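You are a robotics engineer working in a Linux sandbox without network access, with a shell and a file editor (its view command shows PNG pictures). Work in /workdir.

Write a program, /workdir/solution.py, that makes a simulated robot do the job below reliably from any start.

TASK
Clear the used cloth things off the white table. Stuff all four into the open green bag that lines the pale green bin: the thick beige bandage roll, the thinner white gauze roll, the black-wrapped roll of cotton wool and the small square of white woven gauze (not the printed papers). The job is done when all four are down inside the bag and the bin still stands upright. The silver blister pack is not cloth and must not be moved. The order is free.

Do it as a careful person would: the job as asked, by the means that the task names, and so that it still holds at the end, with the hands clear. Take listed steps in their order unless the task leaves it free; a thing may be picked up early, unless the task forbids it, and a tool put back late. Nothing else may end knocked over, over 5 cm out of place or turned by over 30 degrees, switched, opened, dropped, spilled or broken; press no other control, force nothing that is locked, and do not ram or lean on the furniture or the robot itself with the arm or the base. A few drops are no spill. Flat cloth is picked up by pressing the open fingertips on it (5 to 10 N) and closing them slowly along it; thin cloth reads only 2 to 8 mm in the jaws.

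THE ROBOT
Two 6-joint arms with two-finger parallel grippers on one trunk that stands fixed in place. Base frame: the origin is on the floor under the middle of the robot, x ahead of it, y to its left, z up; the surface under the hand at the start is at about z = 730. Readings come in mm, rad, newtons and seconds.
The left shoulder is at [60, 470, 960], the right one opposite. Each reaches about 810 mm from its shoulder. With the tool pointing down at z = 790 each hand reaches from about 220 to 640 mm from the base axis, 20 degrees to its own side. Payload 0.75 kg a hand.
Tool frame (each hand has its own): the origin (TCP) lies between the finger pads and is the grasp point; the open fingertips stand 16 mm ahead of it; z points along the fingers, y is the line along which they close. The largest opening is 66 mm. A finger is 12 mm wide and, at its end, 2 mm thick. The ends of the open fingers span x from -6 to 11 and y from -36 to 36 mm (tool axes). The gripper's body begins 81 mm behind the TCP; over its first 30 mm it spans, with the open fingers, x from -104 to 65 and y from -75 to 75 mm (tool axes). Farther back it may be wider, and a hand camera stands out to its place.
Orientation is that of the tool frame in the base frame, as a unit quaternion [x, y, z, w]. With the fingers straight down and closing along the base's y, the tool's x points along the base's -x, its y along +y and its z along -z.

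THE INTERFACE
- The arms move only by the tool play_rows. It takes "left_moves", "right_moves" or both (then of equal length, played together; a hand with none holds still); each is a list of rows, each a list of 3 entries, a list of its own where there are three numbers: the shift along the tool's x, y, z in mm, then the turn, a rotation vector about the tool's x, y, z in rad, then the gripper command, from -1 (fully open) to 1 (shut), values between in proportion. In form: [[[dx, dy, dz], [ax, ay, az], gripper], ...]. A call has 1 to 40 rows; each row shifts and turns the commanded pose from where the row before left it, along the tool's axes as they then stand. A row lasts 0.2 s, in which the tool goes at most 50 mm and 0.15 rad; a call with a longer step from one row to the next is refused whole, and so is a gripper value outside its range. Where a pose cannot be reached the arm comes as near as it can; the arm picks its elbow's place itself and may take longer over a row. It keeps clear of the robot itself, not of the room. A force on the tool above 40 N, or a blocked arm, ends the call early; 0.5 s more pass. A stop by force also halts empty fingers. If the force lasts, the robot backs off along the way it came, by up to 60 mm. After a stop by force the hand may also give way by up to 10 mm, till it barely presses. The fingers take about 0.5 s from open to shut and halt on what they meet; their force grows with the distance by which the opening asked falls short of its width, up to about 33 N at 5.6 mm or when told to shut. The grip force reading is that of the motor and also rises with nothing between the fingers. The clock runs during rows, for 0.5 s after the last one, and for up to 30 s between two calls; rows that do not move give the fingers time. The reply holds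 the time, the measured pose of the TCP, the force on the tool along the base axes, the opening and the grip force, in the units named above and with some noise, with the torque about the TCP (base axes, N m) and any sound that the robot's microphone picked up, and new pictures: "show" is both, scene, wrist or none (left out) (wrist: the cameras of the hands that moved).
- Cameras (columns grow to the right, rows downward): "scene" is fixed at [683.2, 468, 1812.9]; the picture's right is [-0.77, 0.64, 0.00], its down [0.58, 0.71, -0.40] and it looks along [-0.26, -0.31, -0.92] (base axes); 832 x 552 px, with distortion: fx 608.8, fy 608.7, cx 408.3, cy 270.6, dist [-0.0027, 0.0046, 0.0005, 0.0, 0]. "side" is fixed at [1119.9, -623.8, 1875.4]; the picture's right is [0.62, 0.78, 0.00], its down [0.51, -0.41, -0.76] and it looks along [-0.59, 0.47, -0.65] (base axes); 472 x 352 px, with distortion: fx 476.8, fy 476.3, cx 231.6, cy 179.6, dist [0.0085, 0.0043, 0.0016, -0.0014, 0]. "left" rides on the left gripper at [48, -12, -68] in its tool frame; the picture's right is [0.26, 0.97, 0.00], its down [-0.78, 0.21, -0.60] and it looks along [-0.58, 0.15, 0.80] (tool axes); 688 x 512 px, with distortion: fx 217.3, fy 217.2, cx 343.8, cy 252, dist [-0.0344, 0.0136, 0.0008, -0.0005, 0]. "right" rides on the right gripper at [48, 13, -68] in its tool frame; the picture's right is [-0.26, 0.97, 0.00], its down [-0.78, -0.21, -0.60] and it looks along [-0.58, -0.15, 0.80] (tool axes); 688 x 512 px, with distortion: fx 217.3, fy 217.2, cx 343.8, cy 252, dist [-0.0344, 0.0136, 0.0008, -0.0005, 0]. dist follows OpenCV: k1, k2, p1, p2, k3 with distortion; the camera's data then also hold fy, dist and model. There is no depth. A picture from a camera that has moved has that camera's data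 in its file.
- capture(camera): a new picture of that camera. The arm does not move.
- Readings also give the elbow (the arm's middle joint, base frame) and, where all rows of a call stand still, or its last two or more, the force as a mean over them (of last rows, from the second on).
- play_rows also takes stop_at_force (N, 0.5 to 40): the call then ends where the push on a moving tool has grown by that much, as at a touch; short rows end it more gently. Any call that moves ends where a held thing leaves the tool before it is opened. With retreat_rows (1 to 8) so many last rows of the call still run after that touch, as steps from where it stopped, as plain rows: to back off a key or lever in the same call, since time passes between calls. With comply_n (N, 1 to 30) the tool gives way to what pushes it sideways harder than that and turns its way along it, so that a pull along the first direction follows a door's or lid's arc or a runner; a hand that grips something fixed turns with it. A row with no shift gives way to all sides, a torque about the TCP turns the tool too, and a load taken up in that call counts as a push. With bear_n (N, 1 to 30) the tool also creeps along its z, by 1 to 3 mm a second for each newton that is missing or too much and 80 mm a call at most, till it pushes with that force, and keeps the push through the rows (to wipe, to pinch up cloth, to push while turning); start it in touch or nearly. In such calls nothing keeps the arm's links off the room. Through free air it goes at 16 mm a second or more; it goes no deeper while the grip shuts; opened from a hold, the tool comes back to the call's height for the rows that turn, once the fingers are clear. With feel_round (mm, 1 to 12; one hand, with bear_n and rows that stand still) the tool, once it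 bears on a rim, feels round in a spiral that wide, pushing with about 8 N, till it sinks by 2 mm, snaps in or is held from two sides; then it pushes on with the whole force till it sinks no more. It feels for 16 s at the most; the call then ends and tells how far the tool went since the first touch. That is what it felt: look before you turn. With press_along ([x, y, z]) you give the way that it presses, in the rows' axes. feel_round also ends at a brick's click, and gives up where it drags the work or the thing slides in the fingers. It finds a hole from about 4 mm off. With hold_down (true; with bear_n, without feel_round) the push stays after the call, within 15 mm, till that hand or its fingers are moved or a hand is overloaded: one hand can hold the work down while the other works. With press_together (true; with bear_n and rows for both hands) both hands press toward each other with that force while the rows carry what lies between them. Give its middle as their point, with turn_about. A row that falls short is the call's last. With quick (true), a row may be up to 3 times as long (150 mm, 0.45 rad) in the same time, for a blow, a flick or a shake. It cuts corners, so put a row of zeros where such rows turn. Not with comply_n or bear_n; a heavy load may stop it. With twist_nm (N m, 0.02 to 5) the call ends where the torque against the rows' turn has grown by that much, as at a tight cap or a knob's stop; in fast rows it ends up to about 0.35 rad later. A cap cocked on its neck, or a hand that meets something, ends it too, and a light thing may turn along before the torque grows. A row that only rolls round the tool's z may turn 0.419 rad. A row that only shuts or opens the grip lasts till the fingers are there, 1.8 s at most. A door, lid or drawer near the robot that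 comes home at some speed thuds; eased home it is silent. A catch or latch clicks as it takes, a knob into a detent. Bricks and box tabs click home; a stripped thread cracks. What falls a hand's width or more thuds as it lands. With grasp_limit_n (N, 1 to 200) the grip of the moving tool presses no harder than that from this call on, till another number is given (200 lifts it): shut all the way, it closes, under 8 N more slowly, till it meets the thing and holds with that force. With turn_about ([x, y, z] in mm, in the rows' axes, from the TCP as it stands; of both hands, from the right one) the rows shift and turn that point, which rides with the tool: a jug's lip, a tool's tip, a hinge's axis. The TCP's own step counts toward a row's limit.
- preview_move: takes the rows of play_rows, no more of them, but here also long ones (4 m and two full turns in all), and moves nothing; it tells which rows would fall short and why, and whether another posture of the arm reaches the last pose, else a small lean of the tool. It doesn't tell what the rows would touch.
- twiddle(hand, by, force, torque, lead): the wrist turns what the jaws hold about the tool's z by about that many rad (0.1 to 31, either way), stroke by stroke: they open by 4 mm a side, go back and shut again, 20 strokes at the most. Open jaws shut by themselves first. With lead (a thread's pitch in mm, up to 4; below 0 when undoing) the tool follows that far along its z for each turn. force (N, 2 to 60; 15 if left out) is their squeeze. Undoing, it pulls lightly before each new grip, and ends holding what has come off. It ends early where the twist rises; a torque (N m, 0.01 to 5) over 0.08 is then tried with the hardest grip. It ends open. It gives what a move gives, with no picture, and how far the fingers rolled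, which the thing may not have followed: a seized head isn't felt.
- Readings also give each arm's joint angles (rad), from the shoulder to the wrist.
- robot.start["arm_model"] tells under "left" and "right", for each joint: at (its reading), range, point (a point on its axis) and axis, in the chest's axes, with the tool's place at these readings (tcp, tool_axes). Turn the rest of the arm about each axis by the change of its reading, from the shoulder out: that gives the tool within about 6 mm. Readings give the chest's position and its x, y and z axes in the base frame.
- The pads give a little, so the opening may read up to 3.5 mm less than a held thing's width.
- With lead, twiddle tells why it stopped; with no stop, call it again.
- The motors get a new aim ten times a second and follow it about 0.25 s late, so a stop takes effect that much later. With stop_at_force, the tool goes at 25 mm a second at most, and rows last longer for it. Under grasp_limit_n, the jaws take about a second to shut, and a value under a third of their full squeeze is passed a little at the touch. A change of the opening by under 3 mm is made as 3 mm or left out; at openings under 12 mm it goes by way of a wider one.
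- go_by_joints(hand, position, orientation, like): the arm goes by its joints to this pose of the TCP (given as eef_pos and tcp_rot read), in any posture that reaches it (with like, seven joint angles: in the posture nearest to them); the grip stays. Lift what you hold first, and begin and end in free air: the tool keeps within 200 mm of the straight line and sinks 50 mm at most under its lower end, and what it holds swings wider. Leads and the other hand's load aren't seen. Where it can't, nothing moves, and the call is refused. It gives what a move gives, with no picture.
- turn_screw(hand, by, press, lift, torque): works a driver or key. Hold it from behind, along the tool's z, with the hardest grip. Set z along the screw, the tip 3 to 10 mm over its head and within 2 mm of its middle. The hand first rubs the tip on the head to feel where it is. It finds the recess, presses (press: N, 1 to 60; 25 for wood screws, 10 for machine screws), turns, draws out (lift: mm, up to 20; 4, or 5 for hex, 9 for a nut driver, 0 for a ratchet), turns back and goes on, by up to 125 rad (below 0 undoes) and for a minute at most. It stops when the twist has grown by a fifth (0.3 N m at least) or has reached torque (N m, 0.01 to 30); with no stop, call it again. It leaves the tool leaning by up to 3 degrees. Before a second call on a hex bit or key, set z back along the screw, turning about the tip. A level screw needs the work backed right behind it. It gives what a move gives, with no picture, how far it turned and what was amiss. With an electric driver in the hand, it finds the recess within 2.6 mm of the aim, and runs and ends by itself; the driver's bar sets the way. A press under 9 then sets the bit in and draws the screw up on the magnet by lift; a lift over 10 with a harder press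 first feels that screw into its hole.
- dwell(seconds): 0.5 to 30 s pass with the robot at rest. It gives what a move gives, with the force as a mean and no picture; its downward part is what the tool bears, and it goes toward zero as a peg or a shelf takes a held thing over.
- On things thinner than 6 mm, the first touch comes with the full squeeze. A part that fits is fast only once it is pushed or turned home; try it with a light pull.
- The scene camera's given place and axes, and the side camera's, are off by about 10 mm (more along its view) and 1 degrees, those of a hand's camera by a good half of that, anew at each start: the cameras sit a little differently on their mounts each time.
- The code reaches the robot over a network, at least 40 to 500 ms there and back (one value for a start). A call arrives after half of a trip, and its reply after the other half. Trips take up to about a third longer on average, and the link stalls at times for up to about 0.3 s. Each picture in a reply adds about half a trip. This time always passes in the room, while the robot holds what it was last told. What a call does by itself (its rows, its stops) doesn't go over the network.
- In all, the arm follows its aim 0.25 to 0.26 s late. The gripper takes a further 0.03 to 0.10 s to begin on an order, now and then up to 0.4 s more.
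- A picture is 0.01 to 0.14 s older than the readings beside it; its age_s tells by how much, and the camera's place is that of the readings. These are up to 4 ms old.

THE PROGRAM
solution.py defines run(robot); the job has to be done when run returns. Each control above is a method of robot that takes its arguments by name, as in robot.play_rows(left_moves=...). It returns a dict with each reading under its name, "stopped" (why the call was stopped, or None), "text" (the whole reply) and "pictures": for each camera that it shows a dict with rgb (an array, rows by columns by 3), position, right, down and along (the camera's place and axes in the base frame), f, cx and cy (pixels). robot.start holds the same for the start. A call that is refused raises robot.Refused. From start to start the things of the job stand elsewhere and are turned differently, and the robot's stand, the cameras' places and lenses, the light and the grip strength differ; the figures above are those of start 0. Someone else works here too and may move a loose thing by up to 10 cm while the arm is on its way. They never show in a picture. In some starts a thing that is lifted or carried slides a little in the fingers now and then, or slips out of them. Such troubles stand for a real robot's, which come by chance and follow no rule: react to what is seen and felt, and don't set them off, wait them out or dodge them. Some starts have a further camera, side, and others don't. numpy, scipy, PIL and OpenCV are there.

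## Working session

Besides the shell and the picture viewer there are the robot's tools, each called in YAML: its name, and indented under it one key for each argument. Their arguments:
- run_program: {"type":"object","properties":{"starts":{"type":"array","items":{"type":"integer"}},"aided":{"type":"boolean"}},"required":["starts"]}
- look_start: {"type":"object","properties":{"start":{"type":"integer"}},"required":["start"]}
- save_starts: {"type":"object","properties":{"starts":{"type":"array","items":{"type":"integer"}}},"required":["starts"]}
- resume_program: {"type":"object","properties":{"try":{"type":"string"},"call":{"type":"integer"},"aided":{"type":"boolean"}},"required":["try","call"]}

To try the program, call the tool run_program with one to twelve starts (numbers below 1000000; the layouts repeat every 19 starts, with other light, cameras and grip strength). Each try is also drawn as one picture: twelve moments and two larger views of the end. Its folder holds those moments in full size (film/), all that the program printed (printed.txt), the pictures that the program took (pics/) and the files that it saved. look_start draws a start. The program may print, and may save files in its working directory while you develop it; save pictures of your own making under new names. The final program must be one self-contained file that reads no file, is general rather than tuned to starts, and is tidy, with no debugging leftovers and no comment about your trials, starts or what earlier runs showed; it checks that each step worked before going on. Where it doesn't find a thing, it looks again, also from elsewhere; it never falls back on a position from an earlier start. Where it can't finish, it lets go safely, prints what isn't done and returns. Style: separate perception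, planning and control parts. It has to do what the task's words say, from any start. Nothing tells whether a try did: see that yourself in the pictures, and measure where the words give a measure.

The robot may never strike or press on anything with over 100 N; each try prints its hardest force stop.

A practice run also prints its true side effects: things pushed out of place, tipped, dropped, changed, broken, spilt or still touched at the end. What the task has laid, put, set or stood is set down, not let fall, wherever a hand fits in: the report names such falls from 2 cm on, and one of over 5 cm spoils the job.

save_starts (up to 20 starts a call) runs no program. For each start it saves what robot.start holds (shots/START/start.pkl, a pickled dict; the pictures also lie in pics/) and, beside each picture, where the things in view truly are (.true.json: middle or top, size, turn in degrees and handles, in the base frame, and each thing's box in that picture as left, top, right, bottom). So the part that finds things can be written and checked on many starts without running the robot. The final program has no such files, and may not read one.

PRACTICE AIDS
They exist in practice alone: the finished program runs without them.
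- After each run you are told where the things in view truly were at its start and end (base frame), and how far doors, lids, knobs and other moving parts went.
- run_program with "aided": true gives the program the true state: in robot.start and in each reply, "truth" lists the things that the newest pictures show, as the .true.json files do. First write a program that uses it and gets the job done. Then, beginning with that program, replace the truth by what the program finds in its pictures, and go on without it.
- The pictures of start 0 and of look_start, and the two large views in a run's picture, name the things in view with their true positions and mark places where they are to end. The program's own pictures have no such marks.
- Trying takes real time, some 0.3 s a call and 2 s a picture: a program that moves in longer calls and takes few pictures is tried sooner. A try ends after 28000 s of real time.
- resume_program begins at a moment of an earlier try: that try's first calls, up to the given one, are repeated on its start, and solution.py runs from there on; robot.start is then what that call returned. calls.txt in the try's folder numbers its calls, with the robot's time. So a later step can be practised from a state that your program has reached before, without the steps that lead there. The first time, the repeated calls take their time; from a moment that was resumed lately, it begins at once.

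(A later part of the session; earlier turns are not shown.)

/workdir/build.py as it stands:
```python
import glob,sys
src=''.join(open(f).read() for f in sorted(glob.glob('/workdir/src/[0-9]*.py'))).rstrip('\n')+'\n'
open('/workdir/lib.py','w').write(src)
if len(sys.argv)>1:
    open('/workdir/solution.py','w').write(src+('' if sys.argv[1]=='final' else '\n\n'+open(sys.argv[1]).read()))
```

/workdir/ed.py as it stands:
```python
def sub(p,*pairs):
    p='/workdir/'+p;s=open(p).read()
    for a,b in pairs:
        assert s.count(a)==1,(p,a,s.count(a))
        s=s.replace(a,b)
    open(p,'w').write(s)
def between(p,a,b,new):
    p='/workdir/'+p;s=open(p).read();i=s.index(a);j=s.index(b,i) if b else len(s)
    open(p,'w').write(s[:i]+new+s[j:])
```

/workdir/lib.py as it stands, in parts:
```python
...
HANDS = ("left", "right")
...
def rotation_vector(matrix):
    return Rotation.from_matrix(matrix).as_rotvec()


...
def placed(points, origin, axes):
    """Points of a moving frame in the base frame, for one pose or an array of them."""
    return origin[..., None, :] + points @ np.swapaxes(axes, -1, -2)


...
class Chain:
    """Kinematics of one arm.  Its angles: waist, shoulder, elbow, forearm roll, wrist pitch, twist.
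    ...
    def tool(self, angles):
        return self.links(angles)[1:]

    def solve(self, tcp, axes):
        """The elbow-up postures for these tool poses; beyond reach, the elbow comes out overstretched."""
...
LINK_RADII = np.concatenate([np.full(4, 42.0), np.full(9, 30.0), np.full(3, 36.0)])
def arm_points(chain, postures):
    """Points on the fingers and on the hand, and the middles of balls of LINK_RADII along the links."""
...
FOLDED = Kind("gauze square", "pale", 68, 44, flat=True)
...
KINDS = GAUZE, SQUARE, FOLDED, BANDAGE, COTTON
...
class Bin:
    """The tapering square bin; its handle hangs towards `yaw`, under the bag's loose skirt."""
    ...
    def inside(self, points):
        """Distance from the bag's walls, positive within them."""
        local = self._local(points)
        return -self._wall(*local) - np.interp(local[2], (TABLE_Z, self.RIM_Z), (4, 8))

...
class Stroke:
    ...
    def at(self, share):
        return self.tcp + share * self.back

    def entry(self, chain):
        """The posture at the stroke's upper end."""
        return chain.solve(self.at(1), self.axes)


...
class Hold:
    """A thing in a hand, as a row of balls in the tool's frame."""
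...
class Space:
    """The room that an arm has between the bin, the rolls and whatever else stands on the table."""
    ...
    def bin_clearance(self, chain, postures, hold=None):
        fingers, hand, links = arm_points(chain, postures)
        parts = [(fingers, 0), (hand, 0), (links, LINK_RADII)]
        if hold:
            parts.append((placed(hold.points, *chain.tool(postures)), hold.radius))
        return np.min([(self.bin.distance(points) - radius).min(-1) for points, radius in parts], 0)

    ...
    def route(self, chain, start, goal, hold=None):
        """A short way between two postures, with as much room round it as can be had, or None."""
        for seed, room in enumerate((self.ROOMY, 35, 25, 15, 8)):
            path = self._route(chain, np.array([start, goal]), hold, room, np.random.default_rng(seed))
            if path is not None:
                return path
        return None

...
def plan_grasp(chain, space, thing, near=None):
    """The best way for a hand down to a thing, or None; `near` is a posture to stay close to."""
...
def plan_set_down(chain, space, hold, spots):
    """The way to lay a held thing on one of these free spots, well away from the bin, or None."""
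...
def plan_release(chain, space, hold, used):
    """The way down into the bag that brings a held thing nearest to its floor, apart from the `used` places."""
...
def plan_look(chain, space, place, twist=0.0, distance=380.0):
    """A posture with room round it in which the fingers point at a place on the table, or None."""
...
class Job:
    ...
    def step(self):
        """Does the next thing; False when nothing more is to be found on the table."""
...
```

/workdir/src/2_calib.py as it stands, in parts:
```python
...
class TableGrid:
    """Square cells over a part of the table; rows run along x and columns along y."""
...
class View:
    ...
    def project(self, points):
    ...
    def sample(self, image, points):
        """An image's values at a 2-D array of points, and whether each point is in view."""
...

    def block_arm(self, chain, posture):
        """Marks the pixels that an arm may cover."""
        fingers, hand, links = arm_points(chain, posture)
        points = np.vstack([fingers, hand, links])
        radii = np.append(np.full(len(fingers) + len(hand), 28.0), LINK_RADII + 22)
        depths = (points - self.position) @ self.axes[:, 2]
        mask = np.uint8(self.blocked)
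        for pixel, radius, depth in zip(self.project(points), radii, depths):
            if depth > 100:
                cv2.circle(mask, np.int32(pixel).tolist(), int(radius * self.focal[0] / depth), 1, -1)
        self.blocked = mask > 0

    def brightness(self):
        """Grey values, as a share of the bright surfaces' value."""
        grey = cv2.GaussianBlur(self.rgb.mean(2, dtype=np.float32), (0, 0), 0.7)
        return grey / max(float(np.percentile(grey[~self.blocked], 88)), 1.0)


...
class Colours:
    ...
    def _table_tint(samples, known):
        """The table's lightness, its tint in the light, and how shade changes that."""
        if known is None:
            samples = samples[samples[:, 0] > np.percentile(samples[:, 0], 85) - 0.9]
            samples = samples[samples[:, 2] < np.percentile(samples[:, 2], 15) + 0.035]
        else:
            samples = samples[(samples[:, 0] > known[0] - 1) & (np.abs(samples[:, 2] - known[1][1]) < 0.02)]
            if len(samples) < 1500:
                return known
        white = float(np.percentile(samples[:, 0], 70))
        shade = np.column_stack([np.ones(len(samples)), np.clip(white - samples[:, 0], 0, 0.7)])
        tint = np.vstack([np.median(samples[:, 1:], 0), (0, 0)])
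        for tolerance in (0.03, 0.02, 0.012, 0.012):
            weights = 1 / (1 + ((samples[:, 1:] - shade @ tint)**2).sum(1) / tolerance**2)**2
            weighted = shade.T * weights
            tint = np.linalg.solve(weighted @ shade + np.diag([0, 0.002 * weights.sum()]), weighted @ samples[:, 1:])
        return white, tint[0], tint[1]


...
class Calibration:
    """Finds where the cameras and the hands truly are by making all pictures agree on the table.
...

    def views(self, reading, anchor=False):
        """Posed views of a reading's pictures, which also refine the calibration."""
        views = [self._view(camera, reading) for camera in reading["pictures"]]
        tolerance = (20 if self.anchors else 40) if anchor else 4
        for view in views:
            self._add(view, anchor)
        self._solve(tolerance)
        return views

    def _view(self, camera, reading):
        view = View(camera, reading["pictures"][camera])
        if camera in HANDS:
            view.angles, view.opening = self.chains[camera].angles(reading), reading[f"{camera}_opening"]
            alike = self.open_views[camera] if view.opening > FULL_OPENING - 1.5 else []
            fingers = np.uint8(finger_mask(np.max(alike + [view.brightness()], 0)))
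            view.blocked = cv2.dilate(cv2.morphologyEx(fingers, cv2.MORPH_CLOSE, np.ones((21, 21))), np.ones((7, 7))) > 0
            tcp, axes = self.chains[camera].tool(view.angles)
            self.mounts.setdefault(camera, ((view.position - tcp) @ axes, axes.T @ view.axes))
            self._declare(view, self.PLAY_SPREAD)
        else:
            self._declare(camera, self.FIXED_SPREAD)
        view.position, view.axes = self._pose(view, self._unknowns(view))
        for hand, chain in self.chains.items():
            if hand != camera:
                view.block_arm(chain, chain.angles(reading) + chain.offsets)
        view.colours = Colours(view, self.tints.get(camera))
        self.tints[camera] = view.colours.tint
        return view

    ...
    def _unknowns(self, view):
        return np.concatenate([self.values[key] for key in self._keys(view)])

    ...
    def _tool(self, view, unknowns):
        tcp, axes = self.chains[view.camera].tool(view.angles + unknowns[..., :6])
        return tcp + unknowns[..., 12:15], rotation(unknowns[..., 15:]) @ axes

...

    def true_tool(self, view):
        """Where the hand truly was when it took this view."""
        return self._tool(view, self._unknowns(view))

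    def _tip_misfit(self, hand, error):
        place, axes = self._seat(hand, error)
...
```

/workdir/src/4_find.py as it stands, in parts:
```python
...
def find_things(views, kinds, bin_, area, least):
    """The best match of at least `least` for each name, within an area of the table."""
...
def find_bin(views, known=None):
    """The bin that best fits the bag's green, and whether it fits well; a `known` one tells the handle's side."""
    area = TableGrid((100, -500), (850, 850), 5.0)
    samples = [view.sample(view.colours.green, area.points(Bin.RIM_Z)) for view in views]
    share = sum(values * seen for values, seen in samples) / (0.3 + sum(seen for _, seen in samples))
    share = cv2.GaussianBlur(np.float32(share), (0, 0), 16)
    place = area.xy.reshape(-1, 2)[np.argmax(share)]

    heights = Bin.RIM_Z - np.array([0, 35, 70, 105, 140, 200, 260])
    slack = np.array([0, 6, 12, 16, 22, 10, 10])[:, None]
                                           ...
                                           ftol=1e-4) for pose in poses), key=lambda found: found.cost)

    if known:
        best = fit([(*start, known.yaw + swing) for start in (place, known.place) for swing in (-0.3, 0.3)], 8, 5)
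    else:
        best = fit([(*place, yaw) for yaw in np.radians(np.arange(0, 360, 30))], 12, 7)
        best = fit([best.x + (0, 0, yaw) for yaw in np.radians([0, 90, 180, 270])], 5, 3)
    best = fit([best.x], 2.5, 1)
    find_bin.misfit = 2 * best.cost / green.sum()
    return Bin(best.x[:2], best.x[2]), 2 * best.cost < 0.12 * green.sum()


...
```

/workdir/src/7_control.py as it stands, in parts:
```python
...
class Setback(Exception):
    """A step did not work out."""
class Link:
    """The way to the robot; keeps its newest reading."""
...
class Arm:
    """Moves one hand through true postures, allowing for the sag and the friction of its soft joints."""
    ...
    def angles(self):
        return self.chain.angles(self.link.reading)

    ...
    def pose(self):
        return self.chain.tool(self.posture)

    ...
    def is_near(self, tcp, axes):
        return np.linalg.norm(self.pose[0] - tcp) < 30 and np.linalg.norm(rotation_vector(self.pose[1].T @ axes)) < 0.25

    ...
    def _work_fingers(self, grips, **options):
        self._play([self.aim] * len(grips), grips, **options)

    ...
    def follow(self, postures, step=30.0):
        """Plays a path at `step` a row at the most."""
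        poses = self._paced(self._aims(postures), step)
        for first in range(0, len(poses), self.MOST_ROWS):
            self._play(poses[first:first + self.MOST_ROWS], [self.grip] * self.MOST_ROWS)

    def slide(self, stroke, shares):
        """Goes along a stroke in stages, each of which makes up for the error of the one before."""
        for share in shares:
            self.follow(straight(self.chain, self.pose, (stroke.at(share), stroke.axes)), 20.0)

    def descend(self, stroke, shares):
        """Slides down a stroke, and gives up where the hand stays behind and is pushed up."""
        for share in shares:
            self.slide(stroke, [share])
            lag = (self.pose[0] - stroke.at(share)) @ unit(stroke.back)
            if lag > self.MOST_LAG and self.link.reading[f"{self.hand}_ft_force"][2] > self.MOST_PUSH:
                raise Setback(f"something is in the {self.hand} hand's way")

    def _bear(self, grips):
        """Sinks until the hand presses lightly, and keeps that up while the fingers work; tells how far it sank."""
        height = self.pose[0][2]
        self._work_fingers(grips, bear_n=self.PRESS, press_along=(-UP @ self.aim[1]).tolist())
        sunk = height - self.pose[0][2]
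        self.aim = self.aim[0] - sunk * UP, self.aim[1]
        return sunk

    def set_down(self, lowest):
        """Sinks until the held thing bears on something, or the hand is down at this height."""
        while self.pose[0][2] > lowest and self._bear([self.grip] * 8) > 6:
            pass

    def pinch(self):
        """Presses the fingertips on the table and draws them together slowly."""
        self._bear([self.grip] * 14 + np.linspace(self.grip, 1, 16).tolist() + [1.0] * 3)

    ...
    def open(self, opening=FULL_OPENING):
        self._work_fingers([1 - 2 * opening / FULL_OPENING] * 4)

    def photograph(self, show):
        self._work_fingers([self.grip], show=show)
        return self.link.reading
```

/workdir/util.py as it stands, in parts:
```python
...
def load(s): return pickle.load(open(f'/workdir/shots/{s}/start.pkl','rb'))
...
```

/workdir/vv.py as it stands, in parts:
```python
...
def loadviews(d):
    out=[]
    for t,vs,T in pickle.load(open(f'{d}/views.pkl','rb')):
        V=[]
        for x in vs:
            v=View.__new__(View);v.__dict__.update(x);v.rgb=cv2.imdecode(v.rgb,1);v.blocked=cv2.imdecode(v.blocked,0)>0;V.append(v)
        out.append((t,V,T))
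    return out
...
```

View /workdir/v/b.png

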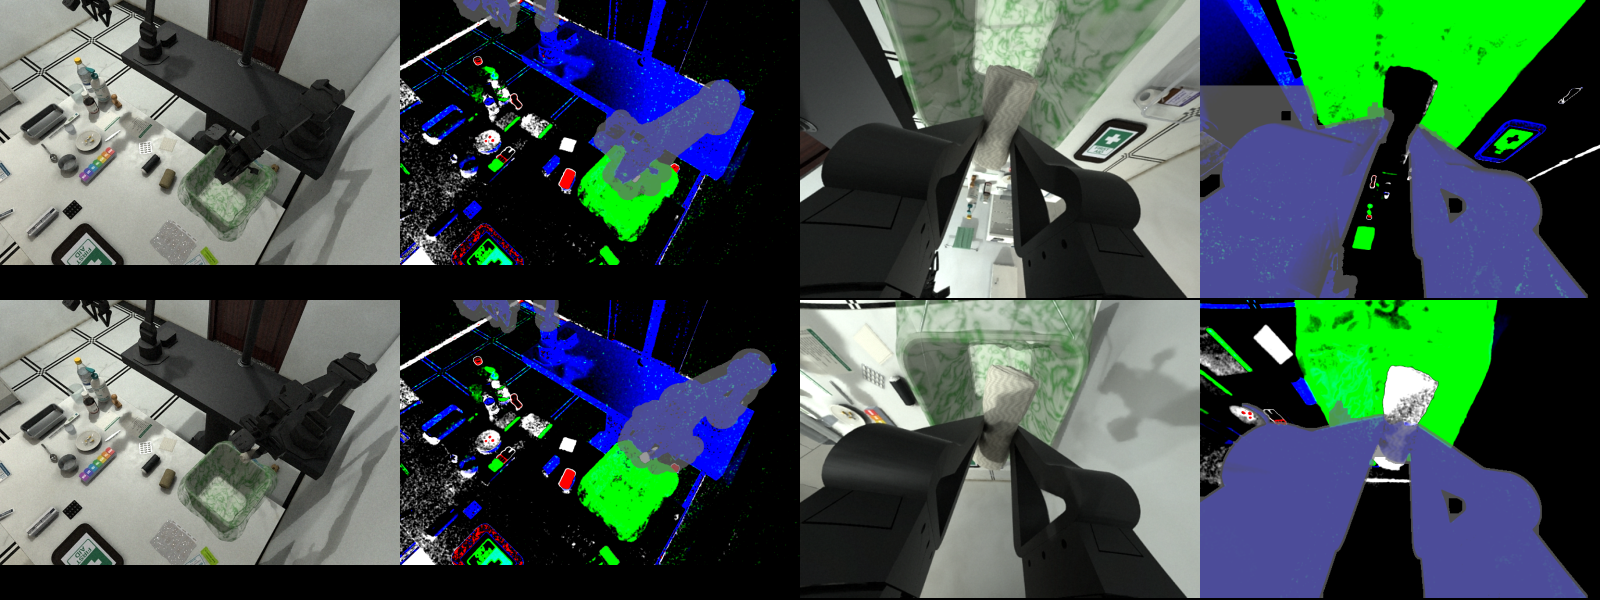

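```bash
cd /workdir && export OMP_NUM_THREADS=1; cat > t14.py <<'E'
from vv import *
import sys
np.set_printoptions(suppress=True,precision=3,linewidth=200)
for r in sys.argv[1:]:
    L=loadviews('runs/'+r);print(r)
    for i,(t,V,T) in enumerate(L[:30]):
        for v in V:
            if v.tint and v.camera=='left': print(i,v.camera,np.int32(v.position),'%.2f'%v.tint[0],v.tint[1],v.tint[2],'op %.0f'%v.opening)
E
python3 t14.py 010_start107 010_start103
```

```text
010_start107
0 left [ 250  286 1249] 4.97 [0.049 0.043] [0.007 0.006] op 66
4 left [315  19 902] 4.98 [0.051 0.043] [0.014 0.005] op 66
5 left [320   3 855] 5.02 [0.049 0.042] [0.027 0.007] op 46
7 left [ 376  354 1149] 4.91 [0.098 0.051] [0.038 0.011] op 2
8 left [ 373  352 1145] 4.91 [0.098 0.051] [0.038 0.011] op 66
9 left [352 107 918] 4.97 [0.049 0.042] [0.013 0.006] op 66
10 left [351 112 871] 4.99 [0.049 0.042] [0.015 0.007] op 66
12 left [ 433  324 1141] 4.99 [0.049 0.042] [0.015 0.007] op 21
13 left [ 430  322 1137] 4.99 [0.049 0.042] [0.015 0.007] op 66
14 left [407  31 891] 5.02 [0.048 0.043] [-0.002 -0.002] op 66
15 left [429  46 855] 5.00 [0.048 0.043] [ 0.001 -0.004] op 66
17 left [ 436  312 1164] 5.00 [0.048 0.043] [ 0.001 -0.004] op 35
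18 left [ 437  313 1165] 5.00 [0.048 0.043] [ 0.001 -0.004] op 66
19 left [439  -8 911] 5.05 [0.048 0.042] [0.017 0.006] op 66
20 left [464  -9 887] 5.00 [0.047 0.042] [0.021 0.007] op 66
22 left [ 393  313 1158] 5.00 [0.047 0.042] [0.021 0.007] op 25
23 left [ 396  316 1160] 5.00 [0.047 0.042] [0.021 0.007] op 66
24 left [ 312   91 1153] 4.99 [0.048 0.043] [0.012 0.001] op 66
25 left [ 306  386 1156] 5.01 [0.049 0.043] [0.007 0.001] op 66
26 left [ 315   95 1156] 4.89 [0.049 0.043] [0.013 0.001] op 66
27 left [ 197  505 1169] 4.78 [0.04  0.043] [0.016 0.017] op 66
28 left [ 502  274 1140] 4.95 [0.048 0.043] [ 0.011 -0.001] op 66
010_start103
0 left [ 245  281 1256] 4.91 [0.016 0.021] [0.015 0.004] op 66
4 left [313  24 918] 4.97 [0.015 0.021] [0.023 0.005] op 66
5 left [314  14 865] 4.87 [0.014 0.02 ] [0.036 0.006] op 46
7 left [ 349  409 1151] 5.00 [0.012 0.019] [0.023 0.007] op 2
8 left [ 350  409 1155] 4.99 [0.012 0.019] [-0.002  0.005] op 66
9 left [357 119 929] 4.95 [0.014 0.02 ] [0.019 0.005] op 66
10 left [352 121 886] 5.00 [0.013 0.019] [0.023 0.006] op 66
12 left [ 373  420 1142] 4.75 [0.071 0.027] [0.007 0.006] op 21
13 left [ 374  422 1146] 4.92 [0.014 0.02 ] [0.013 0.003] op 66
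14 left [367  18 864] 4.76 [0.013 0.022] [ 0.009 -0.001] op 66
15 left [395  30 830] 4.89 [0.012 0.021] [ 0.009 -0.002] op 66
17 left [ 334  414 1180] 4.89 [0.012 0.021] [ 0.009 -0.002] op 36
18 left [ 333  416 1183] 5.03 [0.015 0.022] [-0.013  0.003] op 66
19 left [430 -11 923] 4.85 [0.012 0.02 ] [0.023 0.005] op 66
20 left [458 -10 897] 4.87 [0.012 0.02 ] [0.023 0.005] op 66
22 left [ 410  315 1170] 4.87 [0.012 0.02 ] [0.023 0.005] op 25
23 left [ 413  315 1171] 4.87 [0.012 0.02 ] [0.023 0.005] op 66
24 left [ 306   94 1158] 5.01 [0.013 0.021] [ 0.011 -0.002] op 66
25 left [ 262  393 1165] 4.95 [0.015 0.021] [0.017 0.   ] op 66
26 left [ 307   98 1159] 5.00 [0.014 0.021] [ 0.013 -0.002] op 66
27 left [ 164  500 1173] 5.00 [0.014 0.021] [ 0.013 -0.002] op 66
28 left [ 462  270 1154] 4.96 [0.013 0.021] [ 0.01  -0.002] op 66
```

```bash
cd /workdir && export OMP_NUM_THREADS=1; cat > /tmp/e1.py <<'E'
import sys; sys.path.insert(0,'/workdir')
from ed import *
between('src/2_calib.py','    def block_arm(self','    def brightness(self)','''    def block(self, points, radii):
        """Marks the pixels that balls round these points cover."""
        mask = np.uint8(self.blocked)
        depths = (points - self.position) @ self.axes[:, 2]
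        for pixel, radius, depth in zip(self.project(points), np.broadcast_to(radii, len(points)), depths):
            if depth > 1.2 * radius:
                cv2.circle(mask, np.int32(pixel).tolist(), int(radius * self.focal[0] / depth), 1, -1)
        self.blocked = mask > 0

''')
sub('src/2_calib.py',
('''            samples = samples[(samples[:, 0] > known[0] - 1) & (np.abs(samples[:, 2] - known[1][1]) < 0.02)]
''','''            samples = samples[(samples[:, 0] > known[0] - 1) & (np.abs(samples[:, 1:] - known[1]) < (0.028, 0.02)).all(1)]
'''),
('''    def views(self, reading, anchor=False):''','''    def views(self, reading, hold=None, anchor=False):'''),
('''self._view(camera, reading) for''','''self._view(camera, reading, hold) for'''),
('''    def _view(self, camera, reading):''','''    def _view(self, camera, reading, hold):'''),
('''            if hand != camera:
                view.block_arm(chain, chain.angles(reading) + chain.offsets)
''','''            posture = chain.angles(reading) + chain.offsets
            if hand != camera:
                fingers, palm, links = arm_points(chain, posture)
                view.block(np.vstack([fingers, palm]), 28)
                view.block(links, LINK_RADII + 22)
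            if hold and hold.hand == hand:
                view.block(placed(hold.points, *chain.tool(posture)), hold.radius + 10)
'''),
('''    def true_tool(self, view):
        """Where the hand truly was when it took this view."""
        return self._tool(view, self._unknowns(view))

''',''))
between('src/4_find.py','    find_bin.misfit',None,'''    return Bin(best.x[:2], best.x[2]), 2 * best.cost / max(green.sum(), 1)


def bag_contents(views, bin_):
    """The largest area that each of the things' colours covers on the bag's floor, as seen through its mouth."""
    floor = TableGrid(bin_.place - 130, bin_.place + 130, 2.0)
    points = floor.points(Bin.FLOOR_Z + 15)
    areas = {kind.colour: 0.0 for kind in KINDS}
    for view in views:
        mouth = points + (view.position - points) * (Bin.RIM_Z - points[..., 2:]) / (view.position[2] - points[..., 2:])
        within = (bin_.inside(points) > 0) & (bin_.inside(mouth) > 10) & (view.position[2] > Bin.RIM_Z)
        for colour, area in areas.items():
            values, seen = view.sample(getattr(view.colours, colour), points)
            areas[colour] = max(area, floor.cell**2 * values[seen & within].sum())
    return areas
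''')
sub('src/4_find.py',('''"""The bin that best fits the bag's green, and whether it fits well; a `known` one tells the handle's side."""''',
'''"""The bin that best fits the bag's green, and the share that misfits; a `known` one tells the handle's side."""'''))
sub('src/7_control.py',('''    def _bear(self, grips):''','''    def withdraw(self, stroke):
        """Goes back up a stroke from wherever on it the hand is."""
        reached = (self.pose[0] - stroke.tcp) @ stroke.back / (stroke.back @ stroke.back)
        self.slide(stroke, [share for share in (0.25, 0.55) if share > reached + 0.1] + [1])

    def _bear(self, grips):'''),
('''    def photograph(self, show):''','''    def settle(self):
        self._work_fingers([self.grip] * 3)

    def photograph(self, show):'''))
E
python3 /tmp/e1.py; cat > src/8_task.py <<'E'


# ======================================================================== Task

class Job:
    """Picks and stows one thing after another, and keeps what is known of the table."""

    TABLE = TableGrid((200, -290), (780, 700), 4.0)
    WORK_PLACE = np.array([400.0, -10.0])
    PARKED = np.array([0.0, -0.34, 1.59, 0.0, 1.9, 0.0])
    PLAUSIBLE, LIKELY, CERTAIN = 0.4, 0.55, 0.72
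    MOST_BIN_MISFIT = 0.25
    LEAST_AREA = 800.0
    MOST_SETBACKS = 16

    def __init__(self, robot):
        self.link = Link(robot)
        chains = {hand: Chain(hand, robot.start) for hand in HANDS}
        self.calibration = Calibration(chains)
        self.arms = {hand: Arm(self.link, chain) for hand, chain in chains.items()}
        self.arm = self.arms["left"]        # the one at work; the other one is parked
        self.bin = self.hold = None
        self.stroke = None                  # the stroke that the hand has yet to come back from
        self.surveyed = False
        self.lying = {}                     # the things on the table, by name
        self.stowed = {}                    # for each thing in the bag, whether it has been seen there
        self.bag_areas = {kind.colour: 0.0 for kind in KINDS}
        self.vacated, self.filled, self.tried = [], [], []

    @property
    def space(self):
        return Space(self.bin, list(self.lying.values()))

    @property
    def wanted(self):
        return [kind for kind in KINDS if kind.name not in self.stowed]

    # ---- moving

    def travel(self, arm, goal):
        """Takes an arm to a posture, after the other one has made way."""
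        if arm is not self.arm:
            self.travel(self.arm, self.PARKED)
            self.arm = arm
        path = self.space.route(arm.chain, arm.posture, goal, self.hold)
        if path is None:
            raise Setback(f"no free way for the {arm.hand} arm")
        arm.follow(path)

    def withdraw(self):
        self.arm.withdraw(self.stroke)
        self.stroke = None

    # ---- looking

    def look(self, show, anchor=False):
        return self.calibration.views(self.arm.photograph(show), self.hold, anchor)

    def look_at(self, hand, place, twist=0.0, anchor=False):
        """Views of a place from above by a hand's camera, and by the scene camera at the same time."""
        posture = plan_look(self.arms[hand].chain, self.space, place, twist)
        if posture is None:
            return []
        self.travel(self.arms[hand], posture)
        return self.look("wrist" if anchor else "both", anchor)

    def survey(self):
        """Calibrates on a few views of the bin and of the table, and finds the bin and the things."""
        views = self.calibration.views(self.link.robot.start, anchor=True) if self.bin is None else self.look("both")
        self.bin, _ = find_bin(views)
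        for place, twist in ((self.bin.place, 0.4), (self.WORK_PLACE, -0.6), (self.WORK_PLACE, 0.2)):
            views += self.look_at("left", place, twist, anchor=True)
        self.locate_bin(views)
        self.lying = find_things(views, KINDS, self.bin, self.TABLE, self.LIKELY)
        self.surveyed = True

    def locate_bin(self, views):
        """Finds the bin in these views or, failing that, with further ones."""
        for shift in ((0, 0), (-60, 80), (60, -80), None):
            self.bin, misfit = find_bin(views)
            if misfit < self.MOST_BIN_MISFIT:
                return
            if shift:
                views = views[-2:] + self.look_at("left", self.bin.place + shift)
        raise Setback("the bin is not to be made out")

    def bin_has_stayed(self, views):
        seen, misfit = find_bin(views, self.bin)
        return (misfit < self.MOST_BIN_MISFIT and np.linalg.norm(seen.place - self.bin.place) < 10
                and abs(seen.yaw - self.bin.yaw) < 0.1)

    def check_bag(self, views):
        """A thing that is gone from the table is seen in the bag when more of its colour shows there than before."""
        for colour, area in bag_contents(views, self.bin).items():
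            gone = {kind.name for kind in KINDS
                    if kind.colour == colour and kind.name not in self.lying and not self.stowed.get(kind.name)}
            if len(gone) == 1 and area > self.bag_areas[colour] + self.LEAST_AREA:
                self.stowed[gone.pop()] = True
            if not gone:
                self.bag_areas[colour] = max(self.bag_areas[colour], area)

    def search(self):
        """Looks from ever more sides, until each thing has been seen on the table or in the bag."""
        views = []
        for hand, place in (("left", self.WORK_PLACE), ("left", self.bin.place), ("left", self.bin.place + (-110, 200)),
                            ("left", self.bin.place + (200, -130)), ("right", self.WORK_PLACE + (60, 60)),
                            ("right", self.WORK_PLACE + (40, -200))):
            views += self.look_at(hand, place)
            self.lying = (find_things(views, self.wanted, self.bin, self.TABLE, self.LIKELY)
                          or find_things(views, KINDS, self.bin, self.TABLE, self.CERTAIN))
            self.stowed = {name: seen for name, seen in self.stowed.items() if name not in self.lying}
            self.check_bag(views)
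            if all(kind.name in self.lying or self.stowed.get(kind.name) for kind in KINDS):
                break

    def look_closely(self, thing, within):
        """The thing as the hand's camera now sees it, which has to be within this distance of where it was."""
        name, alike = thing.kind.name, [kind for kind in self.wanted if kind.colour == thing.kind.colour]
        area = TableGrid(thing.place - 100, thing.place + 100, 4.0)
        found = find_things(self.look("wrist"), alike, self.bin, area, self.PLAUSIBLE)
        if name not in found or np.linalg.norm(found[name].place - thing.place) > within:
            raise Setback(f"the {name} is not where it was")
        self.lying[name] = found[name]
        return found[name]

    # ---- picking

    def choose(self):
        """The easiest thing, with its arm.  Only the left arm reaches the bin; the right one passes things over."""
        options = []
        for thing, arm in product(self.lying.values(), self.arms.values()):
            passing = arm.hand == "right"
            handicap = 2.5 * passing + self.tried.count((thing.kind.name, arm.hand))
            if any(option[0] < handicap for option in options) or passing and not self.free_spots(thing):
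                continue
            grasp = plan_grasp(arm.chain, self.space, thing)
            if grasp:
                options.append((grasp.cost + handicap, arm, thing, grasp))
        if not options:
            raise Setback("no way to get at the " + " or the ".join(self.lying))
        return min(options, key=lambda option: option[0])[1:]

    def free_spots(self, thing):
        others = [other.place for other in self.lying.values() if other is not thing]
        return [spot for spot in self.vacated if np.linalg.norm(spot - thing.place) > 40
                and all(np.linalg.norm(spot - other) > 80 for other in others)]

    def line_up(self, arm, thing, grasp):
        """Brings the hand over a thing, again and again if need be, until a close look confirms the grasp."""
        for _ in range(4):
            self.travel(arm, grasp.entry(arm.chain))
            thing = self.look_closely(thing, 35)
            grasp = plan_grasp(arm.chain, self.space, thing, near=arm.posture)
            if grasp is None:
                break
            if arm.is_near(grasp.at(1), grasp.axes):
                return thing, grasp
        raise Setback(f"the {arm.hand} hand cannot get at the {thing.kind.name}")

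    def pick(self):
        arm, thing, grasp = self.choose()
        self.tried.append((thing.kind.name, arm.hand))
        thing, grasp = self.line_up(arm, thing, grasp)
        if thing.kind.flat:
            arm.open(np.interp(thing.kind.width, (44, 70), (56, 46)))
        self.stroke = grasp
        arm.slide(grasp, (1, 0.5))
        self.look_closely(thing, 14)
        if thing.kind.flat:
            arm.descend(grasp, (0.35, 0.22, 0.1))
            arm.pinch()
        else:
            arm.descend(grasp, (0.35, 0.22, 0.1, 0.03, 0))
            arm.grasp()
        if not arm.holding:
            raise Setback(f"the fingers missed the {thing.kind.name}")
        del self.lying[thing.kind.name]
        self.hold = Hold(arm.hand, thing, grasp)
        self.withdraw()
        self.check_hold()
        self.vacated.append(thing.place)

    def check_hold(self):
        if not self.arm.holding:
            raise Setback(f"the {self.hold.thing.kind.name} has slipped out")

    # ---- putting down

    def lower_and_let_go(self, stroke, stages):
        """Lowers the held thing until it is at the stroke's end or meets something, and leaves it there."""
        self.stroke = stroke
        self.arm.slide(stroke, stages)
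        self.check_hold()
        self.arm.set_down(stroke.tcp[2])
        self.arm.open()
        self.hold = None

    def lay_down(self):
        """Lays the held thing on a free spot of the table, within the left hand's reach if there is one."""
        thing, chain = self.hold.thing, self.arm.chain
        stroke = plan_set_down(chain, self.space, self.hold, self.free_spots(thing) or [thing.place]) or self.hold.grasp
        self.travel(self.arm, stroke.entry(chain))
        self.lower_and_let_go(stroke, (0.5, 0.2))
        self.withdraw()
        self.lying = {}

    def line_up_over_bag(self):
        """Brings the held thing over the bag, and makes sure that the bin is where it was."""
        for _ in range(3):
            release = plan_release(self.arm.chain, self.space, self.hold, self.filled)
            if release is None:
                break
            self.travel(self.arm, release.entry(self.arm.chain))
            self.check_hold()
            views = self.look("both")
            if self.bin_has_stayed(views):
                return release
            self.locate_bin(views)
        raise Setback("no way into the bag")

    def stow(self):
        name = self.hold.thing.kind.name
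        release = self.line_up_over_bag()
        self.lower_and_let_go(release, (1, 0.8, 0.5, 0.23))
        self.stowed[name] = False
        self.filled.append(release.tcp)
        self.withdraw()
        self.check_bag(self.look("both"))

    # ---- the whole

    def recover(self):
        """Takes stock after a setback: unless the hand still holds its thing, all are looked for anew."""
        self.arm.settle()
        if not (self.hold and self.arm.holding):
            self.hold, self.lying = None, {}
            self.arm.open()
        if self.stroke:
            self.withdraw()

    def advance(self):
        """Does the next step of the job; False when nothing more is to be found on the table."""
        if not self.surveyed:
            self.survey()
        elif self.hold and self.hold.hand == "left":
            self.stow()
        elif self.hold:
            self.lay_down()
        elif self.lying:
            self.pick()
        else:
            self.search()
            return bool(self.lying)
        return True

    def wind_up(self):
        """Does the next step towards empty hands that are clear of everything; False once they are."""
        if self.hold:
            self.lay_down()
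            return True
        self.travel(self.arm, self.PARKED)
        return False

    def persist(self, step, patience):
        """Repeats a step while there is more to do, through this many setbacks."""
        for setbacks in range(patience):
            try:
                if setbacks:
                    self.recover()
                while step():
                    pass
                return
            except Setback as setback:
                print(f"Setback: {setback}.")


def run(robot):
    job = Job(robot)
    job.persist(job.advance, Job.MOST_SETBACKS)
    job.persist(job.wind_up, 4)
    missing = sorted({kind.name for kind in job.wanted})
    print("Not done: not in the bag: " + ", ".join(missing) + "." if missing else "All four things are in the bag.")
E
python3 build.py && python3 -c "import lib"
```

```text
(no output)
```

```bash
cd /workdir && export OMP_NUM_THREADS=1; cat > /tmp/e2.py <<'E'
import sys; sys.path.insert(0,'/workdir')
from ed import *
sub('src/8_task.py',
('''        self.bin = self.hold = None
        self.stroke = None                  # the stroke that the hand has yet to come back from
        self.surveyed = False
''','''        self.first_views = self.calibration.views(robot.start, anchor=True)
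        self.bin, _ = find_bin(self.first_views)
        self.hold = None
        self.stroke = None                  # the stroke that the hand has yet to come back from
        self.surveyed = self.upset = False
'''),
('''        views = self.calibration.views(self.link.robot.start, anchor=True) if self.bin is None else self.look("both")
        self.bin, _ = find_bin(views)
''','''        views = list(self.first_views)
'''),
('''    MOST_SETBACKS = 16
''','''    MOST_STEPS, MOST_SETBACKS = 80, 16
'''),
('''        if self.stroke:
            self.withdraw()

''','''        if self.stroke:
            self.withdraw()
        self.upset = False

'''))
between('src/8_task.py','        for setbacks in range(patience):','def run(robot)','''        for _ in range(self.MOST_STEPS):
            try:
                if self.upset:
                    self.recover()
                if not step():
                    return
            except Setback as setback:
                print(f"Setback: {setback}.")
                self.upset, patience = True, patience - 1
                if not patience:
                    return


''')
sub('src/8_task.py',('"Not done: not in the bag: " + ", ".join(missing) + "."','f"Not done: {\', \'.join(missing)} not seen in the bag."'))
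E
python3 /tmp/e2.py; cat > dev.py <<'E'
import pickle,time
np.set_printoptions(suppress=True,precision=1,linewidth=200)
TN={'gauze square':'gauze swab','gauze roll':'gauze bandage','bandage roll':'crepe bandage','cotton wool roll':'cotton wool roll'}
_run=run
HOOKS=[]
def run(robot):
    F=open('trace.txt','w');S={'views':[],'T':{t['name']:t for t in robot.start.get('truth',[])}};J=[]
    def P(*a): print('%6.1f'%(J[0].link.reading['clock'] if J else 0),*a,file=F,flush=True)
    def wrap(cls,name,after,before=None):
        f=getattr(cls,name) if not isinstance(cls,dict) else cls[name]
        def g(*a,**k):
            if before: before(*a,**k)
            try: r=f(*a,**k)
            except Setback as e:
                if name in('advance','recover','wind_up'): P('  !!',name,e)
                raise
            if after: after(r,*a,**k)
            return r
        if isinstance(cls,dict): cls[name]=g
        else: setattr(cls,name,g)
    def tr(n): 
        t=S['T'].get(TN.get(n,n));return None if t is None else np.array(t['centre'])
    wrap(Job,'__init__',lambda r,j,rb:J.append(j))
    def played(r,l,h,rows,show='none',**k):
        for t in l.reading.get('truth',[]) or []: S['T'][t['name']]=t
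        for ln in l.reading['text'].split('\n'):
            if 'sound' in ln or 'heard' in ln: P('  ##',ln)
        if r: P('  ## stop',r,np.array(l.reading[h+'_eef_pos']),np.array(l.reading[h+'_ft_force']),l.reading[h+'_opening'])
    wrap(Link,'play',played)
    def fol(r,a,q,step=30,**k):
        p,R=a.chain.tool(q[-1]);P('   mv',a.hand[0],a.pose[0],'err',a.pose[0]-p,'%.1f'%np.degrees(np.linalg.norm(rotation_vector(R.T@a.pose[1]))),'F',np.array(a.link.reading[a.hand+'_ft_force']),'op',a.opening)
    wrap(Arm,'follow',fol)
    def vw(r,c,reading,hold=None,anchor=False):
        S['views'].append((reading['clock'],r,dict(S['T'])))
        P('  views',len(S['views'])-1,[(v.camera,sum(len(m[0]) for k,m in c.matches.items() if v in k)) for v in r],[c.values[v][:3] for v in r if v in c.values])
    wrap(Calibration,'views',vw)
    def ft(r,*a):
        P('  found',len(S['views'])-1,' | '.join('%s%s %s %.0f s%.2f%s'%(n[:7],'F'*(x.kind is FOLDED),x.place,np.degrees(x.yaw),x.score,'' if tr(n) is None else ' e%s'%(x.place-tr(n)[:2])) for n,x in r.items()))
    wrap(globals(),'find_things',ft)
    def fb(r,*a):
        t=S['T'].get('waste bin');r,m=r
        P('  bin',r.place,round(np.degrees(r.yaw)%360),'%.3f'%m,t and (r.place-t['centre'][:2],round((np.degrees(r.yaw)-t['yaw']+180)%360-180)))
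    wrap(globals(),'find_bin',fb)
    wrap(Job,'choose',lambda r,j:P('PICK',r[0].hand,r[1].kind.name,'cost %.1f'%r[2].cost))
    def lu(r,j,arm,*a):
        x,k=r;q=arm.chain.solve(k.tcp,k.axes);S['x']=x;S['k']=k;S['before']=tr(x.kind.name)
        P('  lined',k.tcp,'cost %.1f lean %.0f tilt %.0f clear %.0f'%(k.cost,np.degrees(np.arccos(-k.axes[2,2])),np.degrees(np.arcsin(k.axes[2,1])),j.space.bin_clearance(arm.chain,q)))
    wrap(Job,'line_up',lu)
    wrap(Arm,'grasp',lambda r,a:P('GRIP op',a.opening,'off',(a.pose[0]-S['k'].tcp)))
    wrap(Arm,'pinch',lambda r,a:P('GRIP op',a.opening,'off',(a.pose[0]-S['k'].tcp)))
    wrap(globals(),'plan_release',lambda r,c,sp,h,u:P('STOW',r and (r.tcp,round(r.cost,1),round(float(sp.bin_clearance(c,c.solve(r.tcp,r.axes),h))))))
    wrap(Arm,'set_down',lambda r,a,h:P('SET',a.pose[0],'F',np.array(a.link.reading[a.hand+'_ft_force']),'op',a.opening))
    _bc=bag_contents
    wrap(globals(),'bag_contents',lambda r,vs,b:P('BAG',len(S['views'])-1,[(v.camera,[int(a) for k,a in sorted(_bc([v],b).items())]) for v in vs[-2:]]))
    wrap(Job,'check_bag',lambda r,j,v:P('  stowed',j.stowed))
    wrap(Job,'search',None,lambda j:P('SEARCH'));wrap(Job,'lay_down',None,lambda j:P('LAY'))
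    for n in ('advance','recover','wind_up'): wrap(Job,n,None)
    for h in HOOKS: h(robot,wrap,P,S,J)
    try:
        _run(robot)
    finally:
        P('END cpu %.0f'%time.process_time(),{h:np.degrees(a.chain.offsets) for h,a in J[0].arms.items()})
        for _,vs,_ in S['views']:
            for v in vs:
                v.tint=v.colours and v.colours.tint;v.colours=None;v.rgb=cv2.imencode('.png',v.rgb)[1];v.blocked=cv2.imencode('.png',np.uint8(v.blocked))[1]
        pickle.dump([(t,[v.__dict__ for v in vs],T) for t,vs,T in S['views']],open('views.pkl','wb'))
E
python3 build.py dev.py && python3 - <<'E'
import pickle,lib,glob
class R:
    start=pickle.load(open(sorted(glob.glob('/workdir/shots/*/start.pkl'))[0],'rb'))
j=lib.Job(R());print(j.bin, lib.bag_contents(j.first_views,j.bin))
E
df -h /workdir | tail -1
```

```text
Bin(place=array([400.68005764, 334.13493181]), yaw=np.float64(5.453079605523217)) {'pale': 0.0, 'brown': 0.0, 'black': np.float32(65.178055)}
/dev/vda        252G  4.2G   77G   6% /
```

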